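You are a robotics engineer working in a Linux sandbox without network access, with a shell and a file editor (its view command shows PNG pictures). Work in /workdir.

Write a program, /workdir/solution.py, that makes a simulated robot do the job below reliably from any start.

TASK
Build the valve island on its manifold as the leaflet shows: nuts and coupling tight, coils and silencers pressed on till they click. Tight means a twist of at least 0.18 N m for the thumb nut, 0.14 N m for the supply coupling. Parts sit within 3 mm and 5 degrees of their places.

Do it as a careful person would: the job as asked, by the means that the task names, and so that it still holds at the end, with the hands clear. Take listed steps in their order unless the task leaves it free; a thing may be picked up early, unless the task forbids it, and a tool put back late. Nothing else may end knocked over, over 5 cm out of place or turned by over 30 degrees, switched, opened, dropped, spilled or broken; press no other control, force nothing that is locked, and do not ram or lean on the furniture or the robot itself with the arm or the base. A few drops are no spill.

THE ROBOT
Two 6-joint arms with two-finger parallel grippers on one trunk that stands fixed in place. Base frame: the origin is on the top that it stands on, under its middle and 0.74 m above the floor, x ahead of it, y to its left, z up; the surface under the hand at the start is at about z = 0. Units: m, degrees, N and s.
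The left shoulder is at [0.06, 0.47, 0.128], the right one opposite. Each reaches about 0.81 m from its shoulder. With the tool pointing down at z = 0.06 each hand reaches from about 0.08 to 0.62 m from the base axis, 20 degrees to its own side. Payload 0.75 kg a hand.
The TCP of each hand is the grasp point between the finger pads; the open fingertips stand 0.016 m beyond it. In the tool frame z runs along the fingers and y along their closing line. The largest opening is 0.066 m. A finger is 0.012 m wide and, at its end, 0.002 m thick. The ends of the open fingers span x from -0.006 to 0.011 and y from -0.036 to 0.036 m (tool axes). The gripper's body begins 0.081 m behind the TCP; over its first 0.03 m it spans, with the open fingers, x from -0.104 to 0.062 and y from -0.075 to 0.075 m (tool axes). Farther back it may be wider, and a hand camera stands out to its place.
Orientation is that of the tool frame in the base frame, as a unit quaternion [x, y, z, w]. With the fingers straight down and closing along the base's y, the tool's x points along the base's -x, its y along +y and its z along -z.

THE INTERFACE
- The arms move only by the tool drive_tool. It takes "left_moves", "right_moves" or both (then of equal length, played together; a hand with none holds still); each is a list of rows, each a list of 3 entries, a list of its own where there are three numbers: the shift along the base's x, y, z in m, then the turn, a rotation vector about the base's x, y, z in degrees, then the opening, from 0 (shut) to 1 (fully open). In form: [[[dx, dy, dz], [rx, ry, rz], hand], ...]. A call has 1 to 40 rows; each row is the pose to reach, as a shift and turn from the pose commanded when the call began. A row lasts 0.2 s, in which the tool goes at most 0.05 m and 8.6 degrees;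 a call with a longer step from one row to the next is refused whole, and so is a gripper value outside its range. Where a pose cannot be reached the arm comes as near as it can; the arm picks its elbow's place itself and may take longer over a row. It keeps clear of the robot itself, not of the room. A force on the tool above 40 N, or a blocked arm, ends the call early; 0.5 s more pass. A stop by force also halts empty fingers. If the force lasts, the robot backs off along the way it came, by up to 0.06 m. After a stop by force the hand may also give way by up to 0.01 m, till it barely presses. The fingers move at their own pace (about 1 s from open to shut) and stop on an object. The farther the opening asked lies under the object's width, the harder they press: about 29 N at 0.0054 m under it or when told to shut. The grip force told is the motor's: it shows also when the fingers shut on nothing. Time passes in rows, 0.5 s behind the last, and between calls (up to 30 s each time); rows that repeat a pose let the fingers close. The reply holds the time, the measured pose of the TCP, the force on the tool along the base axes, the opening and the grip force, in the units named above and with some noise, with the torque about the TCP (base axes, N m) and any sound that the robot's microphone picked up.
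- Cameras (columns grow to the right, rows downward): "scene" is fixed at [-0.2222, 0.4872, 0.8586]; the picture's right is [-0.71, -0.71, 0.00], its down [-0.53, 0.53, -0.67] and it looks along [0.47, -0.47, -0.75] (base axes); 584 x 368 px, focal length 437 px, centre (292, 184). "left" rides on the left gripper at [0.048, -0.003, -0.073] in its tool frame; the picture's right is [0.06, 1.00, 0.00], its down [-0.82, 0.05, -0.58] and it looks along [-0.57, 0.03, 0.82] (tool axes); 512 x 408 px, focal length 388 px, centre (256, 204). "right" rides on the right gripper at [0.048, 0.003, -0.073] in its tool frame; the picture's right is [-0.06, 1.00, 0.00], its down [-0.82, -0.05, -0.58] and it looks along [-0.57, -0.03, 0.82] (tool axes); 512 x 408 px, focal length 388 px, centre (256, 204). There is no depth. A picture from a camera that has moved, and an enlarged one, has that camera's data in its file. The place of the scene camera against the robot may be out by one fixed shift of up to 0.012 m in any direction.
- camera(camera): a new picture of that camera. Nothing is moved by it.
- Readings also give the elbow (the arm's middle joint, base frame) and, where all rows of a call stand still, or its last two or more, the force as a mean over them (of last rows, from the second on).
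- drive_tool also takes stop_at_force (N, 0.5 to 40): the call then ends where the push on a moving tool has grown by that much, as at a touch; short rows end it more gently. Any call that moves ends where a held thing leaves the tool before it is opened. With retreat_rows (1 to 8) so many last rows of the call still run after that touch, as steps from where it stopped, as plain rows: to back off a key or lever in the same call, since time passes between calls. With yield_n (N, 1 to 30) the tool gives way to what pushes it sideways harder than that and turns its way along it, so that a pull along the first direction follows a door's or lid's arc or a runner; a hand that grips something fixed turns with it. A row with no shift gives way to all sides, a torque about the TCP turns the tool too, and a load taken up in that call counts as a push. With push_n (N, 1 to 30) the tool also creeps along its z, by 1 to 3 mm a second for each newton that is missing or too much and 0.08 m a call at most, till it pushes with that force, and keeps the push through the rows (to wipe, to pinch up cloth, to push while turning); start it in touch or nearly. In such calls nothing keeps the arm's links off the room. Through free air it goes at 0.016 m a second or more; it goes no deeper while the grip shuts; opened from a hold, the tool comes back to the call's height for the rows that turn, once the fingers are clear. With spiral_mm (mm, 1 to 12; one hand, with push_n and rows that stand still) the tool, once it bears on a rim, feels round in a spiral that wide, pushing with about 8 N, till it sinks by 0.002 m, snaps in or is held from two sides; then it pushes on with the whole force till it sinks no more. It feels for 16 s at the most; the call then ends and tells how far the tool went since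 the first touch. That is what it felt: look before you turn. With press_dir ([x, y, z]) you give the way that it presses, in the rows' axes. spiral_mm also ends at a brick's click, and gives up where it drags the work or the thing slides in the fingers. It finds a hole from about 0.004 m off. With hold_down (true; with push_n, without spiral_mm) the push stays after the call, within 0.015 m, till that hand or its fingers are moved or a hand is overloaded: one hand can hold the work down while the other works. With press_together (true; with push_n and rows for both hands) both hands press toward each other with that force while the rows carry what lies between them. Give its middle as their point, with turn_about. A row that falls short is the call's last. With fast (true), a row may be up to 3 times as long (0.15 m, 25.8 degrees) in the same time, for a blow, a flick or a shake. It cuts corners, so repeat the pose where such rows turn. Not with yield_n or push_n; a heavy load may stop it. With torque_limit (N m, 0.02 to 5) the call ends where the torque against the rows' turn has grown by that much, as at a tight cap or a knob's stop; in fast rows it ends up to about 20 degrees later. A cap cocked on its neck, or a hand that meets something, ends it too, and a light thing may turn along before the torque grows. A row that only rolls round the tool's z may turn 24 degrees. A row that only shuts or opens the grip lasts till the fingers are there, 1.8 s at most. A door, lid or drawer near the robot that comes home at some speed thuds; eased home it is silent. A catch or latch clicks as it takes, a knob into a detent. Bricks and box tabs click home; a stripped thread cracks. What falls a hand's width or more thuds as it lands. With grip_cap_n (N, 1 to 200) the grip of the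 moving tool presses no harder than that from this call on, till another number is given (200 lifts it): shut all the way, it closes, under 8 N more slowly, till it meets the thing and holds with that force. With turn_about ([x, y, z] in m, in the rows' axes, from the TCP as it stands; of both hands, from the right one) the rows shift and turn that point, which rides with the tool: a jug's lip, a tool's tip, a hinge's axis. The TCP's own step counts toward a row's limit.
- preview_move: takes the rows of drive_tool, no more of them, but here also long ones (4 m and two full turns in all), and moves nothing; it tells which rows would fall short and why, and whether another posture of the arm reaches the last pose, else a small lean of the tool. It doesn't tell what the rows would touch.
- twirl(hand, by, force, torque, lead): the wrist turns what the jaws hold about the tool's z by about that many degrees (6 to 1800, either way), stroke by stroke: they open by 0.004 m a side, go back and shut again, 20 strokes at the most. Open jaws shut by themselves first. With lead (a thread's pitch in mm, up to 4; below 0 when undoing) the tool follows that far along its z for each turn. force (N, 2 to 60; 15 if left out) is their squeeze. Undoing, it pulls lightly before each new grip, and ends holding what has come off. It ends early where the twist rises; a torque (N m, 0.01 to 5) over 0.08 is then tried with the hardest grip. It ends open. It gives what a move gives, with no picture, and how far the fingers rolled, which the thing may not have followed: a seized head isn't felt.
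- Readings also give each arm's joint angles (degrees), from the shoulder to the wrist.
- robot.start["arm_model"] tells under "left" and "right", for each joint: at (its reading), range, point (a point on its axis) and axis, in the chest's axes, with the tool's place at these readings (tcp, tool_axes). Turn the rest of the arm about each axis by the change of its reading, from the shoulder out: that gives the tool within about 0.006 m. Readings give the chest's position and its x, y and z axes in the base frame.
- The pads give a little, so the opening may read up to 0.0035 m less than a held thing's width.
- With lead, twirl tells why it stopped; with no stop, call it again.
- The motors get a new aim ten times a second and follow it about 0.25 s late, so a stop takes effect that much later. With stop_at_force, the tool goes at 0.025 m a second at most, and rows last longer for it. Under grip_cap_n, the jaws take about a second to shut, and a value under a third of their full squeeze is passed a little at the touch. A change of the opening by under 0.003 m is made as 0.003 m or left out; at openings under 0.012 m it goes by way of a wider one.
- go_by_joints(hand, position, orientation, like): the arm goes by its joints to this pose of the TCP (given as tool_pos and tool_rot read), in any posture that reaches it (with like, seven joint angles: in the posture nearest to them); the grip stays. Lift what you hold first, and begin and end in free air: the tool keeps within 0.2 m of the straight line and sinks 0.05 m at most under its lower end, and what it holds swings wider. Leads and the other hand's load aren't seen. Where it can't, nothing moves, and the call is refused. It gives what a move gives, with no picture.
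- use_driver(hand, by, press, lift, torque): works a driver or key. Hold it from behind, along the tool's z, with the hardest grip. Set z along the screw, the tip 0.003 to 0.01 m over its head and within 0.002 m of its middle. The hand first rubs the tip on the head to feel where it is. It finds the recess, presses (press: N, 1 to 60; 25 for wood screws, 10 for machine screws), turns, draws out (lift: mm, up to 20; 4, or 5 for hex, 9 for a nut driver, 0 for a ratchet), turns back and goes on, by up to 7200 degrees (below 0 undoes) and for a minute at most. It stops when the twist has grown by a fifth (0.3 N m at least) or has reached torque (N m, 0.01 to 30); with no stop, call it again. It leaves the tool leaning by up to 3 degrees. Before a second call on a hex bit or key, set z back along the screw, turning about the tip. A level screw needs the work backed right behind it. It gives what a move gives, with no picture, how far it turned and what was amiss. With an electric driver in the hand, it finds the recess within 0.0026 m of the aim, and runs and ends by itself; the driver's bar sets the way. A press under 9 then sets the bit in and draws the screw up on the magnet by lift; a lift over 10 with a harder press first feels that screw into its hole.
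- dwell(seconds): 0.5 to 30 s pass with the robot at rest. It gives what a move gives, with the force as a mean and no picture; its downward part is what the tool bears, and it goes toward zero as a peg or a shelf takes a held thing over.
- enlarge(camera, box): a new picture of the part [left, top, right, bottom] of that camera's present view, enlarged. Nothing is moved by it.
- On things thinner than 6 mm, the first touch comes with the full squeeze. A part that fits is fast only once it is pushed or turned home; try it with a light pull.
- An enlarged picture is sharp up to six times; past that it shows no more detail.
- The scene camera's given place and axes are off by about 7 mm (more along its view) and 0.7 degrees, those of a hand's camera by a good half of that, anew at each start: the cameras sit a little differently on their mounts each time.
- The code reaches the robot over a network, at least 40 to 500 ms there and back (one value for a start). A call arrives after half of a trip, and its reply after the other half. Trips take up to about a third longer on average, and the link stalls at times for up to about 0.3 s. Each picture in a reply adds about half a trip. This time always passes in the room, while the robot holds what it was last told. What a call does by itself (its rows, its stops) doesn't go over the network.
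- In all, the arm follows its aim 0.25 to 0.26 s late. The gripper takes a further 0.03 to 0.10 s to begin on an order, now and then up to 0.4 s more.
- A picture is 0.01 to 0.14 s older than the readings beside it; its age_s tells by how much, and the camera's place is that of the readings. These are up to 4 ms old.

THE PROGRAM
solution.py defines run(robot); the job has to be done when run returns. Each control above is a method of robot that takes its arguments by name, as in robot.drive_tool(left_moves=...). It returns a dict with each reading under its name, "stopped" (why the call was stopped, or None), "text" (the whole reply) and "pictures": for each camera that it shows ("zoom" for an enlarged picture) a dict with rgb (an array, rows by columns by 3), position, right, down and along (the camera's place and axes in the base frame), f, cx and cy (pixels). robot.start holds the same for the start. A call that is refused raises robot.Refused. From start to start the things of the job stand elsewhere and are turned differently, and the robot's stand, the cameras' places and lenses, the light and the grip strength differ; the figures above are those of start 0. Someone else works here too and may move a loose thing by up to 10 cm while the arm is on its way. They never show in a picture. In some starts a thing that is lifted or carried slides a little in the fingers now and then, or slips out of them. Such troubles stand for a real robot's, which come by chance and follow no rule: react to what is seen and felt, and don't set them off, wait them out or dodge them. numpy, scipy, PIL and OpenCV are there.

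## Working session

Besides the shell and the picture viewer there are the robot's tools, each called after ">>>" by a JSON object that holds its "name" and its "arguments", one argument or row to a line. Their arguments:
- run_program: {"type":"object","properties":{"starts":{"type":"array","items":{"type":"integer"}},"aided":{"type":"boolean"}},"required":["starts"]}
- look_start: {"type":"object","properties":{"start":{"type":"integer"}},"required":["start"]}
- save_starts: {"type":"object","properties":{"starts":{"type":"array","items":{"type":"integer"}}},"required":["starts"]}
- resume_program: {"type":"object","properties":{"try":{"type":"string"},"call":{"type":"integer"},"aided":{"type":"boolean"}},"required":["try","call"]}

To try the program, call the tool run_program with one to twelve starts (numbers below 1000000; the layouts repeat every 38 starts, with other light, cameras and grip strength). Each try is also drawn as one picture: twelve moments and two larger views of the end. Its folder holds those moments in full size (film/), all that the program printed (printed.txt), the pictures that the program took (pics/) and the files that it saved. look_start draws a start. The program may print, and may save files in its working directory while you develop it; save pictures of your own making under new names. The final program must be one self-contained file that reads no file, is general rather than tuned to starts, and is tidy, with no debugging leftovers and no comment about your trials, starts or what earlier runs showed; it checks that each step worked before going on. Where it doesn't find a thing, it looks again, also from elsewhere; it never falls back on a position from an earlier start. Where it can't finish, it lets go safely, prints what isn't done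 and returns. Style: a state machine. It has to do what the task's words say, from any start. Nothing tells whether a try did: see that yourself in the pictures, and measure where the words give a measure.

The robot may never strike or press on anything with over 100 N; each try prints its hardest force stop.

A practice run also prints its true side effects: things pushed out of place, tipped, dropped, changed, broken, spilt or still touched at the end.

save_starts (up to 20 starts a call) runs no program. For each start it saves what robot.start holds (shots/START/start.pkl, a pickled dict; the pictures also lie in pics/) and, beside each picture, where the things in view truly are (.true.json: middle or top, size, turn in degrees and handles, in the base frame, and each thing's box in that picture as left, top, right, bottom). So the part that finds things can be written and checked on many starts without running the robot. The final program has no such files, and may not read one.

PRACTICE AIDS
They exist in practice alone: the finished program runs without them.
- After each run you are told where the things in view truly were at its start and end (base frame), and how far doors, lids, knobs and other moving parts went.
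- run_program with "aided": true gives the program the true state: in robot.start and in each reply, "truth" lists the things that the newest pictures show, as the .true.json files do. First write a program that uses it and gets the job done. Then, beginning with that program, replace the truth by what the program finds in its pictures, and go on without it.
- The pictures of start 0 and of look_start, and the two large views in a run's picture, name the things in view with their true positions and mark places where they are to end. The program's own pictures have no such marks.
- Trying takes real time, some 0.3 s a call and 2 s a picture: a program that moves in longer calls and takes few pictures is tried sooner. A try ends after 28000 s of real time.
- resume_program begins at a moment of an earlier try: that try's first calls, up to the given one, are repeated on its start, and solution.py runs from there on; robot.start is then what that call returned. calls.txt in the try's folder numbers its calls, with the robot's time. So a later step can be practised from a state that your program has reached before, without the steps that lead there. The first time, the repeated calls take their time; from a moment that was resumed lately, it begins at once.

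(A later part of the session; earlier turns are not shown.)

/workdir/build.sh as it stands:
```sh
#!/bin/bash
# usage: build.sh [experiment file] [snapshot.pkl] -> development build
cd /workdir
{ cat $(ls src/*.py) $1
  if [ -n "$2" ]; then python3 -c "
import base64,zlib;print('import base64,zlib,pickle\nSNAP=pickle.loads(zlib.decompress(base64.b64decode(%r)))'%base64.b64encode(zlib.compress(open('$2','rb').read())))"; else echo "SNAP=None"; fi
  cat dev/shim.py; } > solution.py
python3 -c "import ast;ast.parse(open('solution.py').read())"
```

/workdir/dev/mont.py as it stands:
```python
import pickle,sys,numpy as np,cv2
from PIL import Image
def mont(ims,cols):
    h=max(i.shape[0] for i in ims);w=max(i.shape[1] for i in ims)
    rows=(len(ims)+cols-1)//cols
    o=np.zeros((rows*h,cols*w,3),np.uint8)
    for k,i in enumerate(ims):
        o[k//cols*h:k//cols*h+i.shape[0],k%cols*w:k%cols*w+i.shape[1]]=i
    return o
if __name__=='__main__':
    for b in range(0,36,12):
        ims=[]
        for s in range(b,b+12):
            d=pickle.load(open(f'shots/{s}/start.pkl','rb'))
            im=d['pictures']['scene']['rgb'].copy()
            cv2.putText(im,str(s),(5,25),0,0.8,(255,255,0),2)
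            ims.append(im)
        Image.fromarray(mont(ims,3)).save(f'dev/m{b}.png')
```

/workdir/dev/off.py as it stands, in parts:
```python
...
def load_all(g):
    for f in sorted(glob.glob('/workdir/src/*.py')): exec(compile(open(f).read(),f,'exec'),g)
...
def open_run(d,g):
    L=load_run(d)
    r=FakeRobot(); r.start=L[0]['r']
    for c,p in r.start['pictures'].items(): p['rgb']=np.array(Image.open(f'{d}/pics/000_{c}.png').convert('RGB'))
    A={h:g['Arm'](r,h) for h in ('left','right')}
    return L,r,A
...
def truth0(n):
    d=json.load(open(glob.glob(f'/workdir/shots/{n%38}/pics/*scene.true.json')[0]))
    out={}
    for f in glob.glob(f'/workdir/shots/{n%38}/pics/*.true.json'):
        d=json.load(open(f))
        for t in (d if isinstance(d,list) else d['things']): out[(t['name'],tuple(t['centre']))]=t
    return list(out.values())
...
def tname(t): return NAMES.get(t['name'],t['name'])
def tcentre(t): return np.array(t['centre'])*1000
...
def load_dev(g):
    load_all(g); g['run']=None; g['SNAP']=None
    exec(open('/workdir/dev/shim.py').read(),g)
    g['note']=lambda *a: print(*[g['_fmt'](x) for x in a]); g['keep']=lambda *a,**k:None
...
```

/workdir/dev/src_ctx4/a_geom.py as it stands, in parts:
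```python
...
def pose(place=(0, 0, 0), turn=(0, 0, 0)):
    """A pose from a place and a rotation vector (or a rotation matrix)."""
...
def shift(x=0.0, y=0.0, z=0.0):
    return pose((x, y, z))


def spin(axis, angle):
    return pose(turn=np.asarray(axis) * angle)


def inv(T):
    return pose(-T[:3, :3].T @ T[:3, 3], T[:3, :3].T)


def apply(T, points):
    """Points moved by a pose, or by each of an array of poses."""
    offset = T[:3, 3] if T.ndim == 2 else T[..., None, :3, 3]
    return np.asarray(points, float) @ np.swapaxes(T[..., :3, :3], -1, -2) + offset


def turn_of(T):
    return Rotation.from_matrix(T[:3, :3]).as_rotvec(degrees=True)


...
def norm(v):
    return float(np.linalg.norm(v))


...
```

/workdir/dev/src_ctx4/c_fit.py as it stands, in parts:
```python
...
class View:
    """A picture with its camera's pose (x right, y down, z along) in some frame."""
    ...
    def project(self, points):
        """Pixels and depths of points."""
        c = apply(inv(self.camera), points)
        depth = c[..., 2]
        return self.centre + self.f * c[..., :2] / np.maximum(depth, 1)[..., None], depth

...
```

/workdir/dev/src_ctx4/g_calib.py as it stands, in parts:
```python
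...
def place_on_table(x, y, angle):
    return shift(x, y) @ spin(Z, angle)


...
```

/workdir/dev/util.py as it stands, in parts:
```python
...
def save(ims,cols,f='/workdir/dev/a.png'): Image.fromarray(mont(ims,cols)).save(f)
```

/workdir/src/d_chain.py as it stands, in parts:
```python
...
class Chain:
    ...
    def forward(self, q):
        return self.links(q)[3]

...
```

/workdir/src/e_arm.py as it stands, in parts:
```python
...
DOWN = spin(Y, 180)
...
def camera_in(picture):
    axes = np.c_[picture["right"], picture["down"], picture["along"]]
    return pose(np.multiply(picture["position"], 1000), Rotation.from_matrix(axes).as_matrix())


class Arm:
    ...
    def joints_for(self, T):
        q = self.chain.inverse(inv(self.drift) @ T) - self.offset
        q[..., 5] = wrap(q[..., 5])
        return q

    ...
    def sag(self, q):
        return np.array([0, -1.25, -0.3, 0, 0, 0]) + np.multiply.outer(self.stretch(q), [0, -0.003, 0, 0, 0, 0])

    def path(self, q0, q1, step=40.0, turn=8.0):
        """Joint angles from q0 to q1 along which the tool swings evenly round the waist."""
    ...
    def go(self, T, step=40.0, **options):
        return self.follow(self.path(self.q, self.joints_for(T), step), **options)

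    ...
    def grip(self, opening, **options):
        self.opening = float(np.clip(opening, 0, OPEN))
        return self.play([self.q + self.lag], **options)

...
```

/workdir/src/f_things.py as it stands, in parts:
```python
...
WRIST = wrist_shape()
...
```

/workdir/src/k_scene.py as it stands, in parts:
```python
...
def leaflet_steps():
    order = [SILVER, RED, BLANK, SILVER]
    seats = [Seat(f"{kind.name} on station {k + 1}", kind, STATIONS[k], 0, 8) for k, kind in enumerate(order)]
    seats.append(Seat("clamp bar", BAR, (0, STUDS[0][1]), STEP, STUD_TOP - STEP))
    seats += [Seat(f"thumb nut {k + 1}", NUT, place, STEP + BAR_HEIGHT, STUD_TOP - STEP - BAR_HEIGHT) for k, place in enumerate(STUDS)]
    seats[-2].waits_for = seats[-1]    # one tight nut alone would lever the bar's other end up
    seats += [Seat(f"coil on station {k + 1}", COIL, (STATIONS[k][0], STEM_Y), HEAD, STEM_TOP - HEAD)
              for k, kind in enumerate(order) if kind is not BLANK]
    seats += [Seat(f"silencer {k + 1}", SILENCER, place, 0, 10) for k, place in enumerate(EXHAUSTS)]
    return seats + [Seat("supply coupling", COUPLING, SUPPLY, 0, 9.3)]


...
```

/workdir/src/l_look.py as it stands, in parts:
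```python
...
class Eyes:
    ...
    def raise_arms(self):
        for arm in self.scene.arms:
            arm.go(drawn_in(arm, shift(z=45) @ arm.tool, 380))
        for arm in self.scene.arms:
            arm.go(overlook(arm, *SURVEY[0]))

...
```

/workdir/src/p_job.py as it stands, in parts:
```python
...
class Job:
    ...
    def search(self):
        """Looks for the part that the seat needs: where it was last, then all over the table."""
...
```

```bash
cd /workdir; cat dev/off.py dev/nt.sh dev/hv.py dev/slips.py dev/t62.py dev/e18.py
```

```text
# offline helpers: rebuild arms and views from a run folder
from util import *
import time
G={}
def load_all(g):
    for f in sorted(glob.glob('/workdir/src/*.py')): exec(compile(open(f).read(),f,'exec'),g)
class FakeRobot: pass
def open_run(d,g):
    L=load_run(d)
    r=FakeRobot(); r.start=L[0]['r']
    for c,p in r.start['pictures'].items(): p['rgb']=np.array(Image.open(f'{d}/pics/000_{c}.png').convert('RGB'))
    A={h:g['Arm'](r,h) for h in ('left','right')}
    return L,r,A
def view_at(L,i,A):
    e=L[i]; a=A[e['kw']['camera']]
    for j in range(i,-1,-1):
        if a.name+'_gripper_width' in L[j]['r']: a.width=1000*L[j]['r'][a.name+'_gripper_width']; break
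    v=a.view_of(pic(e)); v.i=i; return v
def truth0(n):
    d=json.load(open(glob.glob(f'/workdir/shots/{n%38}/pics/*scene.true.json')[0]))
    out={}
    for f in glob.glob(f'/workdir/shots/{n%38}/pics/*.true.json'):
        d=json.load(open(f))
        for t in (d if isinstance(d,list) else d['things']): out[(t['name'],tuple(t['centre']))]=t
    return list(out.values())
def calibrated(d,g):
    globals().update(g)
    L,r,A=open_run(d,g)
    V=[view_at(L,i,A) for i,e in enumerate(L) if e['name']=='camera'][:16]
    cal=Calibration(list(A.values()))
    for a in A.values(): cal.sight_fingers(a,[v for v in V if v.arm is a])
    refresh(V)
    st=robot_stands(A.values())
    T=guess_manifold(V,st)
    mid=shift(x=(PLATE[0]+PLATE[1])/2)
    size=lambda v,T: Contour(MANIFOLD,T,v,[own_fingers(v)]).weight.sum()
    best=[v for a in A.values() for v in sorted((v for v in V if v.arm is a),key=lambda v:-size(v,T))[:2]]
    fs=[[seek_manifold(v,[T@mid@spin(Z,fl+d)@inv(mid) for d in range(-9,10,3)],[own_fingers(v)],60) for v in best] for fl in (0,180)]
    fs=max(fs,key=lambda f:sum(x.amount for x in f))
    for v,f in zip(best,fs): cal.sight_manifold(v,f)
    cal.manifold=place_on_table(*fs[0].T[:2,3],heading(fs[0].T)); cal.solve(); refresh(V)
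    cal.sightings=[]
    for v in V:
        if size(v,cal.manifold)>50:
            f=seek_manifold(v,[cal.manifold],[own_fingers(v)],16)
            if f.quality>0.6: cal.sight_manifold(v,f)
    cal.solve(); refresh(V)
    return L,A,V,cal,st
NAMES={'silver air valve':'silver valve','red air valve':'red valve','solenoid coil':'coil','exhaust silencer':'silencer'}
def tname(t): return NAMES.get(t['name'],t['name'])
def tcentre(t): return np.array(t['centre'])*1000
def thead(t): return t['yaw']+(270 if t['name']=='supply coupling' else 0)
def phead(kind,T): return heading(T,2) if abs(T[2,2])<.5 else heading(T)
def load_dev(g):
    load_all(g); g['run']=None; g['SNAP']=None
    exec(open('/workdir/dev/shim.py').read(),g)
    g['note']=lambda *a: print(*[g['_fmt'](x) for x in a]); g['keep']=lambda *a,**k:None
def at_call(run,call,g):
    d=f'/workdir/runs/{run.replace("_","_start")}'
    n=max(k for k in (int(f.split('_')[-1][:-4]) for f in glob.glob(d+'/snap_*')) if k<=call)
    sc,busy=g['restore'](None,pickle.load(open(f'{d}/snap_{n}.pkl','rb')))
    L=load_run(d); b=L[0].get('base',0)
    for e in L[n-b+1:call-b+1]:
        for a in sc.arms:
            if a.name+'_moves' in e['kw']: a.read(e['r']); a.opening=e['kw'][a.name+'_moves'][-1][2]*66
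    return sc,L
#!/bin/bash
# nt.sh run from-pattern to-pattern exclude-regex
f=/workdir/runs/${1/_/_start}/notes.txt
awk -v a="$2" -v b="$3" '$1>=a&&$1<=b' $f | grep -v -E "SNAP|at grasp|lifted${4:+|$4}" | cut -c1-200 | sed 's/\.\([0-9]\)[0-9]\([] ]\)/.\1\2/g; s/-0\.0\([] ]\)/0\1/g; s/\.0\([] ]\)/\1/g; s/ None//g; s/; the commanded pose is now the measured one//'
# hv.py cols run:calls  -> hover pictures with the fitted shapes
from off import *
load_all(globals())
KINDS={k.name:k for k in SMALL_KINDS+[BAR]}
cols=int(sys.argv[1]); sc=float(sys.argv[2]); ims=[]
for a in sys.argv[3:]:
    r,cs=a.split(':'); L=load_run(f'/workdir/runs/{r.replace("_","_start")}')
    for c in cs.split(','):
        e=L[int(c)-L[0].get('base',0)]; X_=dict(e['extra']); cont=[]; B=[]
        cam=[d['camera'] for d in X_.values() if 'camera' in d]
        v=View(pic(e),cam[0] if cam else np.eye(4))
        if 'held' in X_:
            d=X_['held']; w=d.get('width',24)
            F=(fingers(round(w)),d['camera']@inv(d['mount']),0.8)
            cont+=[Contour(KINDS[d['kind']].shape,d['T'],v,[F]),Contour(F[0],F[1],v,[(KINDS[d['kind']].shape,d['T'],0)])]; B=[F,(KINDS[d['kind']].shape,d['T'],1.5)]
        if 'island' in X_ and 'filled' in X_['island']:
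            d=X_['island']; S=joined([(MANIFOLD,np.eye(4))]+[(s.kind.shape,s.local) for s,f in zip(leaflet_steps(),d['filled']) if f])
            cont.append(Contour(S,d['T'],v,B))
        if 'check' in X_ or 'hover' in X_:
            d=X_.get('check') or X_['hover']; cont.append(Contour(KINDS[d['kind']].shape,d['T'],v))
        ims.append(draw(v,cont,sc,f'{r}:{c}'))
save(ims,cols)
from off import *
import sys
load_dev(globals())
np.set_printoptions(precision=0,suppress=True,linewidth=200)
for d in sorted(glob.glob(f'/workdir/runs/{sys.argv[1]}_*')):
    L=pickle.load(open(d+'/log.pkl','rb')); b=L[0].get('base',0); tg=None; ng=0
    for i,e in enumerate(L):
        r=e['r']
        if e['name']=='drive_tool':
            h='left' if 'left_moves' in e['kw'] else 'right'; rows=e['kw'][h+'_moves']
            if len(rows)==1 and rows[0][2]==0: tg=(r['clock'],np.array(r[h+'_tool_pos'])*1000); ng+=1
            if r['stopped'] and 'left the tool' in r['stopped']:
                p=np.array(r[h+'_tool_pos'])*1000
                print(d[-9:],i+b,'t=%.0f'%r['clock'],'since grip %.1f'%(r['clock']-tg[0]),tg[1],p,r['stopped'][:28],len(rows),r.get('heard'),[x['r'].get('heard') for x in L[i+1:i+4]])
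from off import *
import re
load_dev(globals())
L,r,A=open_run('/workdir/runs/029_start4',globals()); arm=A['right']
O=pickle.load(open('/workdir/runs/029_start4/prev.pkl','rb'))
for o in O:
    t=o['reply']['text']
    if 'joint' in t.split('(')[-1] or 'joint 6' in t: continue
    m=re.search(r'short: row ([\d, ]+) \(row \d+: ([^;]*);',t)
    rows=[int(x) for x in m.group(1).split(',')] if m else []
    k=(min(rows)-12) if rows else len(o['qs'])
    if k<=0: print(o['centre'][1],o['b'],o['lean'],o['az'],o['roll'],'from start',m.group(2)); continue
    q=o['qs'][k-1]; T=arm.chain.forward(q)
    F=apply(T,fingers(33).corners); W=apply(T,WRIST.corners); c=o['centre'][:2]
    dF=np.linalg.norm(F[:,:2]-c,axis=1); dW=np.linalg.norm(W[:,:2]-c,axis=1)
    print(int(o['centre'][1]),o['b'],o['lean'],o['az'],o['roll'],'r',o['r'][k-1],'END' if not rows else m.group(2)[-12:],'F %d z%d'%(dF.min(),F[dF.argmin(),2]),'W %d z%d'%(dW.min(),W[dW.argmin(),2]),'el',int(q[2]))
EXPERIMENT=1
def preview(arm,qs):
    base=arm.chain.forward(arm.q+arm.lag+arm.sag(arm.q))
    rows=[[((T[:3,3]-base[:3,3])/1000).tolist(),turn_of(T@inv(base)).tolist(),0.5] for T in arm.chain.forward(qs)]
    return arm.robot.preview_move(**{arm.name+'_moves':rows})
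def run(robot):
    job=Job(robot); job.eyes.raise_arms(); out=[]
    arm=job.scene.arms[1]
    for centre,bearings in ((arm.chain.shoulder*[1,1,0],(0,50,100)),(np.zeros(3),(-90,-50,-10))):
      for b in bearings:
        for lean,az in ((0,0),(45,0),(45,90),(45,180),(45,270)):
            for roll in (0,90,180,270):
                Ts=np.array([pose(centre)@spin(Z,b)@shift(r,0,15)@spin(Z,az)@spin(Y,180+lean)@spin(Z,roll) for r in np.arange(300,69,-10)])
                qs=arm.joints_for(Ts)
                ok=(qs>arm.chain.range[:,0]+2).all(1)&(qs<arm.chain.range[:,1]-2).all(1)
                if ok.sum()<5: continue
                qs=qs[ok]; p=arm.path(arm.q,qs[0]); p=p[np.linspace(0,len(p)-1,13).astype(int)[1:-1]]
                try: r=preview(arm,np.vstack([p,qs]))
                except robot.Refused as e: r=dict(text='REFUSED '+str(e))
                out.append(dict(centre=centre,b=b,lean=lean,az=az,roll=roll,qs=qs,r=np.arange(300,69,-10)[ok],reply=r))
    pickle.dump(out,open('prev.pkl','wb')); print(len(out))
```

View /workdir/start0/pics/000_scene.png

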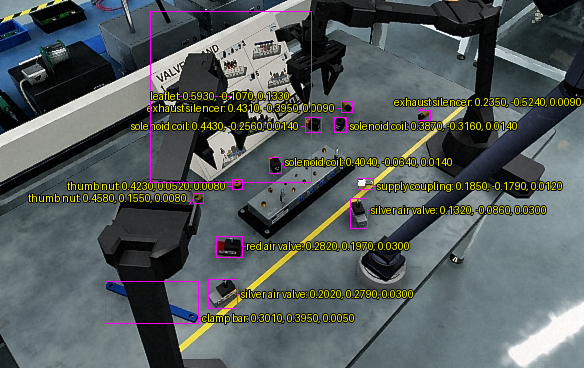

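```bash
cd /workdir; ls runs/028_start0 | head -30; ls runs/028_start0/pics | wc -l; cat dev/ed.py; cat dev/util.py; du -sh runs; df -h . | tail -1
```

```text
calls.txt
film
film.png
log.pkl
notes.txt
pics
printed.txt
snap_124.pkl
snap_143.pkl
snap_152.pkl
snap_169.pkl
snap_178.pkl
snap_192.pkl
snap_201.pkl
snap_215.pkl
snap_234.pkl
snap_243.pkl
snap_260.pkl
snap_277.pkl
snap_288.pkl
snap_300.pkl
snap_342.pkl
snap_354.pkl
snap_370.pkl
snap_387.pkl
snap_402.pkl
snap_456.pkl
snap_480.pkl
snap_500.pkl
snap_514.pkl
454
def sub(f,a,b):
    f='/workdir/src/'+f; s=open(f).read(); assert s.count(a)==1,(f,a,s.count(a)); open(f,'w').write(s.replace(a,b))
import sys,os,glob,json,pickle,numpy as np,cv2
from PIL import Image
sys.path.insert(0,'/workdir/dev')
from mont import mont
np.set_printoptions(precision=2,suppress=True,linewidth=200)
def load_src(names,g):
    for n in names: exec(compile(open(f'/workdir/src/{n}.py').read(),n,'exec'),g)
def load_run(d):
    L=pickle.load(open(d+'/log.pkl','rb'))
    fs=sorted((f for f in glob.glob(d+'/pics/*.png') if not os.path.basename(f).startswith('000_')),key=lambda f:(int(os.path.basename(f).split('_')[0]),f))
    k=len(fs)-sum(len(e['r']['pictures']) for e in L[1:])
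    if 'base' not in L[0]: L[0]['base']=len(open(d+'/calls.txt').read().splitlines())-len(L)+1
    for e in L:
        if e['name']=='start': continue
        for c,p in e['r']['pictures'].items():
            assert fs[k].endswith(c+'.png'),(fs[k],c)
            p['file']=fs[k];k+=1
    return L
def pic(e):
    p=list(e['r']['pictures'].values())[0]
    if 'rgb' not in p: p['rgb']=np.array(Image.open(p['file']).convert('RGB'))
    return p
def campose(p):
    from scipy.spatial.transform import Rotation
    T=np.eye(4);T[:3,:3]=Rotation.from_matrix(np.c_[p['right'],p['down'],p['along']]).as_matrix();T[:3,3]=np.array(p['position'])*1000
    return T
def draw(view,contours,k=1,label=None,base=None):
    im=cv2.resize(view.rgb,None,fx=k,fy=k,interpolation=cv2.INTER_CUBIC) if base is None else base
    cols=[(0,255,0),(255,0,255),(0,255,255),(255,255,0),(255,80,80)]
    for j,c in enumerate(contours):
        for u in c.pixels:
            x,y=np.round((u+0.5)*k-0.5).astype(int)
            if 0<=x<im.shape[1] and 0<=y<im.shape[0]: im[y,x]=cols[j%5]
            if k<=1 and 0<=x<im.shape[1]-1 and 0<=y<im.shape[0]: im[y,x+1]=cols[j%5]
    if label is not None: cv2.putText(im,str(label),(3,14),0,0.5,(255,0,255),1)
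    return im
def save(ims,cols,f='/workdir/dev/a.png'): Image.fromarray(mont(ims,cols)).save(f)
1014M	runs
/dev/vda        252G  2.8G   79G   4% /
```

```bash
cd /workdir/dev; cat > t63.py <<'E'
from off import *
from collections import Counter
load_all(globals())
ims=[]
for n in range(38):
    T=truth0(n); c=Counter(t['name'] for t in T)
    lf=[t for t in T if t['name']=='leaflet'][0]
    S=pickle.load(open(f'/workdir/shots/{n}/start.pkl','rb'))
    if n<2: print(lf,c)
    if sorted(c.values())!=[1,1,1,1,1,1,2,2,2,3]: print(n,dict(c))
    p=S['pictures']['scene']; v=View(p,camera_in(p))
    # rectify the leaflet's face
    C=np.array(lf['centre'])*1000; yaw=lf['yaw']
    if n<4: print(C,yaw)
E
python3 t63.py; ls ../shots/0/pics
```

```text
{'name': 'leaflet', 'centre': [0.593, -0.107, 0.133], 'size': [0.42, 0.193, 0.265], 'yaw': -86.0, 'tilt': 0, 'foot_top_z': [0.0, 0.265], 'box': [0, 195, 214, 408]} Counter({'solenoid coil': 3, 'silver air valve': 2, 'thumb nut': 2, 'exhaust silencer': 2, 'red air valve': 1, 'blanking block': 1, 'clamp bar': 1, 'supply coupling': 1, 'leaflet': 1})
0 {'silver air valve': 2, 'red air valve': 1, 'blanking block': 1, 'clamp bar': 1, 'thumb nut': 2, 'solenoid coil': 3, 'exhaust silencer': 2, 'supply coupling': 1, 'leaflet': 1}
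[ 593. -107.  133.] -86.0
{'name': 'leaflet', 'centre': [0.601, 0.031, 0.133], 'size': [0.42, 0.193, 0.265], 'yaw': -95.0, 'tilt': 0, 'foot_top_z': [0.0, 0.265], 'box': [0, 195, 402, 408]} Counter({'solenoid coil': 3, 'silver air valve': 2, 'thumb nut': 2, 'exhaust silencer': 2, 'red air valve': 1, 'blanking block': 1, 'clamp bar': 1, 'supply coupling': 1, 'leaflet': 1})
1 {'silver air valve': 2, 'red air valve': 1, 'blanking block': 1, 'clamp bar': 1, 'thumb nut': 2, 'solenoid coil': 3, 'exhaust silencer': 2, 'supply coupling': 1, 'leaflet': 1}
[601.  31. 133.] -95.0
2 {'silver air valve': 2, 'red air valve': 1, 'blanking block': 1, 'clamp bar': 1, 'thumb nut': 2, 'solenoid coil': 3, 'exhaust silencer': 2, 'supply coupling': 1, 'leaflet': 1}
[568. -20. 133.] -92.0
3 {'silver air valve': 2, 'red air valve': 1, 'blanking block': 1, 'clamp bar': 1, 'thumb nut': 2, 'solenoid coil': 2, 'exhaust silencer': 2, 'supply coupling': 1, 'leaflet': 1}
[535.   3. 133.] -88.0
000_left.json
000_left.png
000_left.true.json
000_right.json
000_right.png
000_right.true.json
000_scene.json
000_scene.png
000_scene.true.jsonTraceback (most recent call last):
  File "/workdir/dev/t63.py", line 7, in <module>
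    lf=[t for t in T if t['name']=='leaflet'][0]
       ~~~~~~~~~~~~~~~~~~~~~~~~~~~~~~~~~~~~~~^^^
IndexError: list index out of range
```

```bash
cd /workdir/dev; cat > t63.py <<'E'
from off import *
load_all(globals())
ims=[]
for n in range(38):
    T=truth0(n)
    lf=[t for t in T if t['name']=='leaflet']
    S=pickle.load(open(f'/workdir/shots/{n}/start.pkl','rb'))
    p=S['pictures']['scene']; v=View(p,camera_in(p))
    if not lf: print('no leaflet',n); continue
    lf=lf[0]; C=np.array(lf['centre'])*1000
    F=place_on_table(C[0],C[1],lf['yaw'])@shift(y=-96)
    u,w=np.meshgrid(np.linspace(-220,220,240),np.linspace(1.03,-0.03,165))
    P=apply(F,np.stack([u,132*w,265*w],-1)); px=v.project(P)[0].astype(np.float32)
    im=cv2.remap(v.rgb,px,None,cv2.INTER_CUBIC); cv2.putText(im,str(n),(3,14),0,0.5,(255,0,255),1); ims.append(im)
save(ims,7)
E
python3 t63.py
```

```text
no leaflet 4
no leaflet 5
no leaflet 17
no leaflet 21
no leaflet 22
```

View /workdir/dev/a.png

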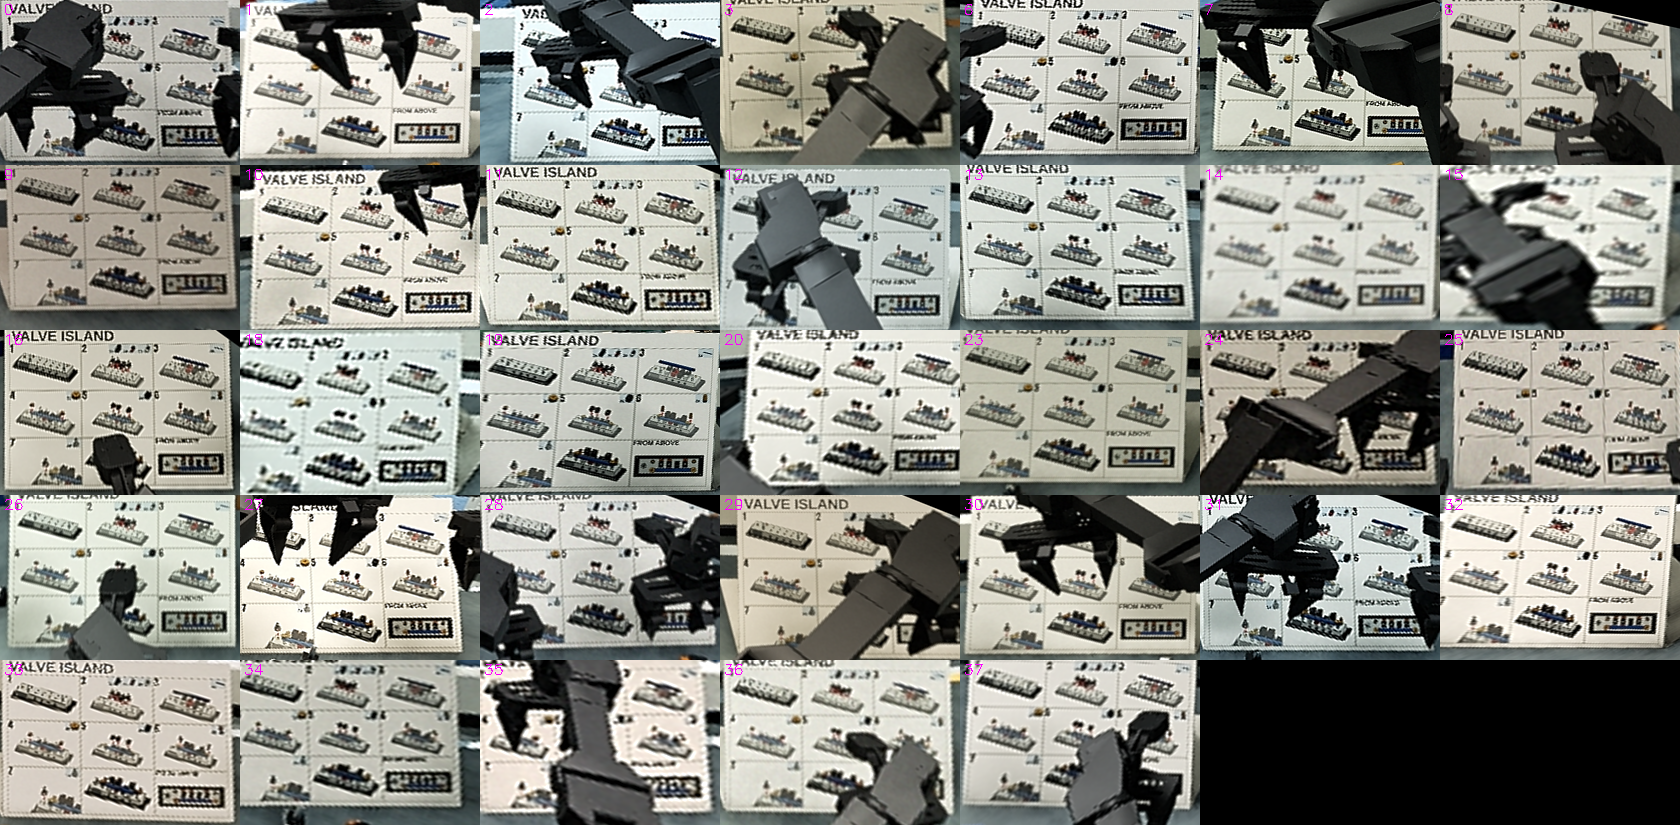

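```bash
cd /workdir/dev; python3 slips.py 028; echo; for r in 0 1 2 6 7; do echo "== $r"; grep -E "MOVE|TROUBLE" ../runs/028_start$r/notes.txt | cut -c1-110 | head -24| awk '{printf "%s; ", $0}' | sed 's/MOVE //g; s/\.[0-9][0-9]//g; s/ on station//g' | cut -c1-1500; echo; done
```

```text
28_start0 378 t=951 since grip 1.6 [123. -46.  18.] [124. -45.  39.] stopped in row 5 (right hand 5 None [None, None, None]
28_start0 491 t=1260 since grip 4.0 [ 389. -308.   31.] [ 387. -308.  158.] stopped in row 6 (right hand 21 None [None, None, None]
28_start1 120 t=325 since grip 1.4 [178. 176.  33.] [178. 177.  52.] stopped in row 4 (left hand) 4 None [None, None, None]
28_start1 603 t=1474 since grip 3.8 [160. -51.  30.] [161. -51. 159.] stopped in row 7 (right hand 24 None [None, None, None]
28_start2 450 t=1140 since grip 4.0 [128. -13.  25.] [129. -16. 148.] stopped in row 6 (left hand) 30 None [None, None, None]
28_start2 482 t=1246 since grip 4.0 [136.  61.  28.] [138.  59. 156.] stopped in row 7 (left hand) 27 None [None, None, None]
28_start7 167 t=486 since grip 4.7 [402. 359.  19.] [405. 347. 150.] stopped in row 8 (left hand) 32 thud [None, None, None]
28_start7 355 t=1017 since grip 4.7 [121. -42.  22.] [129. -46. 153.] stopped in row 8 (right hand 24 thud [None, None, None]

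== 0
124 silver valve 1 right 0 0 False [143 -84] [303 -11 44]; 152 red valve 2 left 92 2 False [289 197] [303 -49 44]; 178 blanking block 3 left 94 3 False [438 223] [303 -87 44]; 201 silver valve 4 left 0 3 True [210 279] [120 -40 0]; 215 silver valve 4 right 0 0 False [120 -41] [303 -125 44]; 243 clamp bar left 1 5 True [305 395] [130 130 0]; 260 clamp bar right 2 2 False [129 128] [285 -68 66]; 288 thumb nut 1 left 6 0 False [465 158] [285 29 76]; 342 thumb nut 2 right 6 0 False [179 -171] [285 -166 76]; 354 thumb nut 2 left 2 3 True [430 55] [120 -40 0]; 370 thumb nut 2 right 2 0 False [122 -41] [285 -166 76]; 378 TROUBLE the part slipped out of the right hand; 387 thumb nut 2 right 4 0 False [122 -31] [285 -166 76]; 456 thumb nut 1 left 6 0 False [285 29] [285 29 76]; 480 coil 1 right 2 1 False [393 -313] [314 -11 78]; 491 TROUBLE the part slipped out of the right hand; 500 coil 1 right 33 1 False [450 -254] [314 -11 78]; 526 coil 2 right 0 0 False [413 -61] [314 -49 78]; 552 coil 4 right 159 14 True [401 -295] [107 -47 27]; 566 coil 4 left 6 6 True [120 -38] [153 25 0]; 585 coil 4 right 0 0 False [150 16] [314 -125 78]; 609 silencer 1 right 211 6 True [438 -392] [120 -40 0]; 625 silencer 1 left 28 0 False [122 -39] [328 29 44]; 650 silencer 2 right 211 6 True [241 -520] [120 -40 0]; 

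== 1
111 silver valve 1 left 2 1 False [181 171] [300 -12 44]; 120 TROUBLE the part slipped out of the left hand; 129 silver valve 1 left 2 1 False [183 173] [300 -12 44]; 149 red valve 2 left 92 2 False [229 456] [300 -50 44]; 165 red valve 2 left 92 2 False [237 454] [300 -50 44]; 181 red valve 2 left 92 2 False [246 452] [300 -50 44]; 208 blanking block 3 left 94 3 False [447 327] [300 -88 44]; 230 silver valve 4 right 63 2 False [420 -23] [300 -126 44]; 253 clamp bar left 1 5 True [287 339] [130 130 0]; 269 clamp bar right 2 2 False [131 127] [282 -69 66]; 304 thumb nut 1 left 6 0 False [372 184] [282 28 76]; 359 thumb nut 2 right 7 0 False [449 -124] [282 -167 76]; 378 thumb nut 2 right 6 0 False [149 37] [282 -167 76]; 396 thumb nut 2 right 6 0 False [148 38] [282 -167 76]; 421 thumb nut 2 right 6 0 False [152 46] [282 -167 76]; 440 thumb nut 2 right 6 0 False [150 39] [282 -167 76]; 518 thumb nut 1 left 6 0 False [282 28] [282 28 76]; 543 TROUBLE the thumb nut is not between the fingers; 548 thumb nut 1 left 4 0 False [282 28] [282 28 76]; 568 coil 1 right 0 0 False [407 -237] [311 -12 78]; 594 coil 2 right 30 0 False [162 -43] [311 -50 78]; 603 TROUBLE the part slipped out of the right hand; 617 coil 2 right 0 0 False [354 -385] [311 -50 78]; 643 coil 4 right 126 14 True [223 -82] [107 -47 27]; 

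== 2
111 silver valve 1 left 30 0 False [134 60] [291 84 44]; 135 red valve 2 left 60 0 False [386 396] [291 46 44]; 158 blanking block 3 left 90 0 False [233 385] [291 8 44]; 178 silver valve 4 left 63 1 False [76 110] [291 -29 44]; 200 clamp bar left 4 1 False [267 305] [273 27 66]; 223 thumb nut 1 left 7 0 False [426 213] [273 125 76]; 277 thumb nut 2 left 4 3 True [155 117] [120 20 0]; 291 thumb nut 2 right 4 0 False [120 20] [273 -70 76]; 373 thumb nut 1 left 6 0 False [273 125] [273 125 76]; 398 coil 1 left 3 1 False [402 113] [302 84 78]; 423 coil 2 right 0 3 True [192 -226] [125 -13 0]; 440 coil 2 left 0 0 False [119 -9] [302 46 78]; 450 TROUBLE the part slipped out of the left hand; 459 coil 2 right 0 3 True [324 -361] [133 64 0]; 474 coil 2 left 0 0 False [130 69] [302 46 78]; 482 TROUBLE the part slipped out of the left hand; 491 coil 2 left 2 1 False [110 31] [302 46 78]; 518 coil 4 left 137 19 True [165 4] [125 48 12]; 532 coil 4 left 156 14 True [110 50] [97 57 27]; 546 coil 4 right 6 6 True [109 49] [440 -366 0]; 563 coil 4 right 0 0 False [440 -359] [302 -29 78]; 588 silencer 1 right 242 10 True [151 -80] [139 -150 10]; 602 silencer 1 right 211 6 True [120 -148] [120 -40 0]; 617 silencer 1 left 28 0 False [121 -38] [316 125 44]; 

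== 6
94 silver valve 1 left 90 0 False [166 123] [247 89 44]; 118 red valve 2 left 60 0 False [134 224] [248 51 44]; 141 blanking block 3 left 60 0 False [302 272] [248 13 44]; 164 silver valve 4 right 60 1 False [113 45] [249 -24 44]; 185 clamp bar left 4 1 False [328 469] [230 31 66]; 210 thumb nut 1 left 6 0 False [388 310] [228 129 76]; 264 thumb nut 2 left 9 3 True [400 141] [120 -40 0]; 279 thumb nut 2 right 8 0 False [119 -38] [232 -66 76]; 378 thumb nut 1 left 6 0 False [228 129] [228 129 76]; 413 coil 1 left 33 1 False [385 -17] [258 89 78]; 422 coil 1 right 30 3 True [365 -250] [125 -36 0]; 438 coil 1 left 0 0 False [117 -40] [258 89 78]; 464 coil 2 right 0 3 True [330 -196] [125 -43 0]; 481 coil 2 left 0 0 False [119 -39] [259 51 78]; 506 coil 4 right 30 0 False [419 -54] [260 -24 78]; 533 silencer 1 right 211 9 True [84 -326] [150 -40 0]; 548 silencer 1 right 211 9 True [84 -326] [150 -40 0]; 563 silencer 1 right 211 9 True [84 -327] [150 -40 0]; 578 silencer 1 right 211 9 True [84 -326] [150 -40 0]; 593 silencer 1 right 211 9 True [84 -326] [150 -40 0]; 608 silencer 1 right 211 9 True [84 -326] [150 -40 0]; 623 silencer 1 right 211 9 True [84 -326] [150 -40 0]; 638 silencer 1 right 211 9 True [84 -326] [150 -40 0]; 653 silencer 1 right 211 9 True [84 -326] [150 -40 0]; 

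== 7
112 silver valve 1 left 0 1 False [413 58] [297 -11 44]; 136 red valve 2 right 90 1 False [162 84] [297 -49 44]; 158 blanking block 3 left 94 3 False [395 365] [297 -87 44]; 167 TROUBLE the part slipped out of the left hand; 176 blanking block 3 left 94 3 False [410 360] [297 -87 44]; 200 silver valve 4 left 30 3 True [138 331] [120 40 0]; 214 silver valve 4 right 90 0 False [120 39] [297 -125 44]; 235 clamp bar left 1 5 True [276 303] [130 130 0]; 252 clamp bar right 2 2 False [130 129] [279 -68 66]; 277 thumb nut 1 left 4 0 False [179 -62] [279 29 76]; 332 thumb nut 2 right 246 4 True [427 -17] [120 -40 0]; 347 thumb nut 2 right 8 0 False [120 -37] [279 -166 76]; 355 TROUBLE the part slipped out of the right hand; 364 thumb nut 2 left 0 inf False [37 -132] [279 -166 76]; 
```

```bash
cd /workdir/dev; python3 t62.py | grep -E "^-4" | awk '{printf "%s | ", $0; if(NR%2==0) print ""}' | sed 's/-4[0-9][0-9] //g; s/robot.s body/B/g' | cut -c1-200; python3 - <<'E'
import sys; sys.path.insert(0,'/workdir/dev')
from off import *
load_all(globals())
# nearest parts to the shoulders / the mast over all layouts
out=[]
for n in range(38):
    S=pickle.load(open(f'/workdir/shots/{n}/start.pkl','rb')); sh=[(np.array(S['arm_model'][h]['point'][1])+S['chest position'])[:2]*1000 for h in('left','right')]
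    for t in truth0(n):
        c=tcentre(t)[:2]; d=min(norm(c-s) for s in sh)
        if d<200: out.append((int(d),n,tname(t)[:6]))
print(sorted(out))
E
```

```text
0 0 0 0 r 140 B F 111 z76 W 77 z114 el 159 | 0 0 0 90 r 170 B F 127 z77 W 96 z127 el 154 | 
0 45 0 90 r 140 B F 116 z16 W 142 z102 el 135 | 0 45 90 180 r 180 B F 136 z77 W 110 z90 el 146 | 
0 45 270 0 r 190 B F 146 z80 W 119 z90 el 144 | 0 45 270 90 r 200 B F 174 z91 W 102 z105 el 143 | 
0 45 270 270 r 170 B F 139 z91 W 114 z77 el 148 | 50 0 0 90 r 180 B F 136 z77 W 106 z126 el 152 | 
50 45 0 90 r 150 B F 126 z16 W 152 z102 el 133 | 50 45 90 180 r 170 B F 127 z77 W 100 z90 el 148 | 
50 45 270 0 r 190 B F 146 z80 W 119 z90 el 144 | 50 45 270 90 r 190 B F 164 z91 W 93 z105 el 144 | 
100 45 270 90 r 190 B F 164 z91 W 93 z105 el 144 | 
[(130, 32, 'blanki'), (139, 5, 'blanki'), (139, 35, 'silver'), (140, 20, 'silver'), (141, 10, 'coil'), (141, 35, 'red va'), (143, 11, 'supply'), (144, 6, 'silenc'), (144, 30, 'red va'), (145, 24, 'coil'), (147, 28, 'coil'), (152, 33, 'supply'), (153, 9, 'thumb '), (153, 24, 'blanki'), (154, 12, 'coil'), (155, 29, 'red va'), (158, 16, 'supply'), (159, 24, 'supply'), (159, 36, 'silenc'), (160, 7, 'silver'), (161, 9, 'coil'), (161, 20, 'silenc'), (161, 23, 'blanki'), (163, 1, 'red va'), (163, 8, 'coil'), (164, 5, 'silenc'), (166, 3, 'supply'), (166, 34, 'supply'), (170, 21, 'silver'), (170, 37, 'thumb '), (172, 21, 'clamp '), (174, 28, 'thumb '), (178, 26, 'silver'), (180, 17, 'silver'), (183, 0, 'silenc'), (185, 20, 'coil'), (185, 25, 'coil'), (187, 17, 'thumb '), (189, 29, 'blanki'), (189, 37, 'supply'), (190, 35, 'blanki'), (192, 12, 'supply'), (192, 31, 'clamp '), (194, 36, 'supply'), (195, 2, 'blanki'), (196, 8, 'red va'), (196, 21, 'blanki'), (197, 2, 'supply'), (197, 7, 'coil'),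 (198, 16, 'silver'), (199, 4, 'coil'), (199, 26, 'coil'), (199, 31, 'silenc')]
```

```bash
cd /workdir; cat > dev/e19.py <<'E'
EXPERIMENT=1
def preview(arm,qs,op):
    base=arm.chain.forward(arm.q+arm.lag+arm.sag(arm.q))
    rows=[[((T[:3,3]-base[:3,3])/1000).tolist(),turn_of(T@inv(base)).tolist(),op] for T in arm.chain.forward(qs)]
    return arm.robot.preview_move(**{arm.name+'_moves':rows})
def run(robot):
    job=Job(robot); job.eyes.raise_arms(); out=[]
    arm=job.scene.arms[1]; centre=arm.chain.shoulder*[1,1,0]
    R=np.arange(215,94,-5)
    for b,z in ((-5,18),(40,18),(80,18),(20,32)):
        T=pose(centre)@spin(Z,b)@shift(290,0,300)@DOWN
        arm.go(T); arm.grip(40)
        for phi in range(0,360,30):
            for tilt in (0,15,-15,30,-30,45,-45):
                Ts=np.array([pose(centre)@spin(Z,b)@shift(r,0,z)@spin(Z,phi)@DOWN@spin(Y,tilt) for r in R])
                qs=arm.joints_for(Ts)
                ok=(qs>arm.chain.range[:,0]+2).all(1)&(qs<arm.chain.range[:,1]-2).all(1)
                ok&=apply(Ts[0],WRIST.corners)[:,2].min()>0
                if ok.sum()<3: continue
                qs=qs[ok]; p=arm.path(arm.q,qs[0]); p=p[np.linspace(0,len(p)-1,13).astype(int)[1:-1]]
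                try: r=preview(arm,np.vstack([p,qs]),40/66)
                except robot.Refused as e: r=dict(text='REFUSED '+str(e))
                out.append(dict(centre=centre,b=b,z=z,phi=phi,tilt=tilt,qs=qs,r=R[ok],reply=r))
    pickle.dump(out,open('prev.pkl','wb')); print(len(out))
E
./build.sh dev/e19.py; cd dev; python3 - <<'E'
from off import *
load_all(globals())
out=[]
for n in range(38):
    S=pickle.load(open(f'/workdir/shots/{n}/start.pkl','rb'))
    for h,s in(('left',-1),('right',1)):
        sh=(np.array(S['arm_model'][h]['point'][1])+S['chest position'])[:2]*1000
        for t in truth0(n):
            c=tcentre(t)[:2]-sh
            if norm(c)<166: out.append((int(norm(c)),int(s*np.degrees(np.arctan2(c[1],c[0]))),n,tname(t)[:4]))
print(sorted(out)); print(S['arm_model']['right']['range'])
E
```

```text
[(130, 42, 32, 'blan'), (139, -62, 35, 'silv'), (139, 1, 5, 'blan'), (140, 64, 20, 'silv'), (141, -14, 35, 'red '), (141, 39, 10, 'coil'), (143, 21, 11, 'supp'), (144, 69, 30, 'red '), (144, 82, 6, 'sile'), (145, -1, 24, 'coil'), (147, 93, 28, 'coil'), (152, 52, 33, 'supp'), (153, 81, 24, 'blan'), (153, 85, 9, 'thum'), (154, -12, 12, 'coil'), (155, 7, 29, 'red '), (158, 30, 16, 'supp'), (159, 65, 36, 'sile'), (159, 76, 24, 'supp'), (160, 60, 7, 'silv'), (161, -31, 9, 'coil'), (161, -28, 20, 'sile'), (161, 41, 23, 'blan'), (163, 4, 1, 'red '), (163, 40, 8, 'coil'), (164, 57, 5, 'sile')]
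[[-175.0, 175.0], [-104.0, 70.0], [0.0, 0.0], [2.0, 178.0], [-175.0, 175.0], [-105.0, 126.0], [-175.0, 175.0]]
```

>>> {"name": "run_program", "arguments": {
  "starts": [6],
  "aided": true
}}

```text
start 6: the program ran to its end; ended at 118 s after 316 calls; force stops 0; side effects: none; picture: runs/030_start6/film.png
truly, at the start (base frame, m): silver air valve middle [0.163, 0.124, 0.03], turned -180.0 degrees; red air valve middle [0.134, 0.224, 0.03], turned -25.0 degrees; silver air valve middle [0.11, 0.047, 0.03], turned -17.0 degrees; blanking block middle [0.303, 0.269, 0.015], turned 30.0 degrees; clamp bar middle [0.335, 0.466, 0.005], turned 108.0 degrees; thumb nut middle [0.389, 0.305, 0.008], turned -7.0 degrees; thumb nut middle [0.398, 0.136, 0.008], turned 0.0 degrees; solenoid coil middle [0.325, -0.2, 0.014], turned -112.0 degrees; solenoid coil middle [0.359, -0.255, 0.014], turned -67.0 degrees; solenoid coil middle [0.38, -0.022, 0.014], turned -148.0 degrees; exhaust silencer middle [0.078, -0.327, 0.009], turned -16.0 degrees; exhaust silencer middle [0.385, -0.16, 0.009], turned -2.0 degrees; supply coupling middle [0.159, -0.142, 0.012], turned 55.0 degrees; leaflet middle [0.57, -0.01, 0.133], turned -81.0 degrees
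truly, at the end (base frame, m): silver air valve middle [0.163, 0.124, 0.03], turned -180.0 degrees; red air valve middle [0.134, 0.224, 0.03], turned -25.0 degrees; silver air valve middle [0.11, 0.047, 0.03], turned -17.0 degrees; blanking block middle [0.303, 0.269, 0.015], turned 30.0 degrees; clamp bar middle [0.335, 0.466, 0.005], turned 108.0 degrees; thumb nut middle [0.389, 0.305, 0.008], turned -7.0 degrees; thumb nut middle [0.398, 0.136, 0.008], turned 0.0 degrees; solenoid coil middle [0.325, -0.2, 0.014], turned -112.0 degrees; solenoid coil middle [0.359, -0.255, 0.014], turned -67.0 degrees; exhaust silencer middle [0.078, -0.327, 0.009], turned -16.0 degrees; exhaust silencer middle [0.385, -0.16, 0.009], turned -2.0 degrees
304
```

```bash
cd /workdir/dev; cat > t64.py <<'E'
from off import *
import re
load_dev(globals())
L,r,A=open_run('/workdir/runs/030_start6',globals()); arm=A['right']
O=pickle.load(open('/workdir/runs/030_start6/prev.pkl','rb'))
tab={}; why={}
for o in O:
    t=o['reply']['text']
    m=re.search(r'short: row ([\d, ]+) \(row \d+: (.*)',t)
    rows=[int(x) for x in m.group(1).split(',')] if m else []
    k=(min(rows)-12) if rows else len(o['qs'])
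    o['k']=k; o['body']=bool(m) and 'body' in m.group(2)
    w=re.sub(r'[\d.]+','#',m.group(2))[:110] if m else 'none'; why[w]=why.get(w,0)+1
    tab[o['b'],o['phi'],o['tilt']]=('  -  ' if k<=0 else '%4d'%o['r'][k-1]+('e' if not rows else ' ' if o['body'] else '?'))
if __name__=='__main__':
    print(why)
    for phi in range(0,360,30): print('%3d'%phi,' | '.join(''.join(tab.get((b,phi,t),'  .  ') for t in (-45,-30,-15,0,15,30,45)) for b in(-5,40,80,20)))
E
python3 t64.py
```

```text
{"the arm would meet the robot's body; short by # m and # degrees; no clear posture reaches the last pose from h": 303, 'none': 1}
  0   .    -   190  140  125  120  115  |   .    -   195  140  125  120  115  |   .    -   185  135  120  115  110  |   .   210  180  140  125  125  125 
 30  210  200  185  155  140  130  125  |   -   195  185  155  140  130  125  |  215  190  175  155  140  130  125  |  215  185  170  160  145  135  135 
 60   -   205  185  165  150  145  140  |  215  205  190  170  160  150  140  |  210  190  185  155  150  145  140  |  205  200  170  165  160  155  145 
 90  185  185  185  160  180  180  180  |  180  180  175  160  175  170  175  |  175  175  150  155  180  180  180  |  170  170  160  160  160  175  170 
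120  145  150  160  160  195  200  215  |  145  150  160  170  195  205  210  |  135  140  145  155  180  200  215  |  140  145  155  165  175  205  215 
150  130  135  145  160  215   -    -   |  130  130  145  155  210   -    -   |  120e 125  135  150  215   -    -   |  125  125  135  150  170   -    -  
180   .    .    .    .    .    .    .   |   .    .    .    .    .    .    .   |   .    .    .    .    .    .    .   |   .    .    .    .    .    .    .  
210  125  130  140  150  215   -    -   |  125  130  140  155  215   -    -   |  125  130  140  150  170   -    -   |  130  135  145  160  170   -    -  
240  140  145  150  160  185  205   -   |  140  150  160  170  195  210  215  |  140  145  150  155  185  190  210  |  145  150  160  165  170  200  205 
270  180  180  160  160  185  185  185  |  175  170  175  160  180  175  180  |  180  180  180  155  150  175  175  |  170  175  160  160  160  175  170 
300  210  195  190  160  160  150  145  |  210  205  195  170  160  150  145  |  210  195  180  155  145  140  135  |  215  200  175  165  155  145  140 
330   -   195  175  160  145  135  130  |   -   195  175  160  145  135  130  |  210  190  180  150  140  125  125  |  210  190  170  150  135  130  130 
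```

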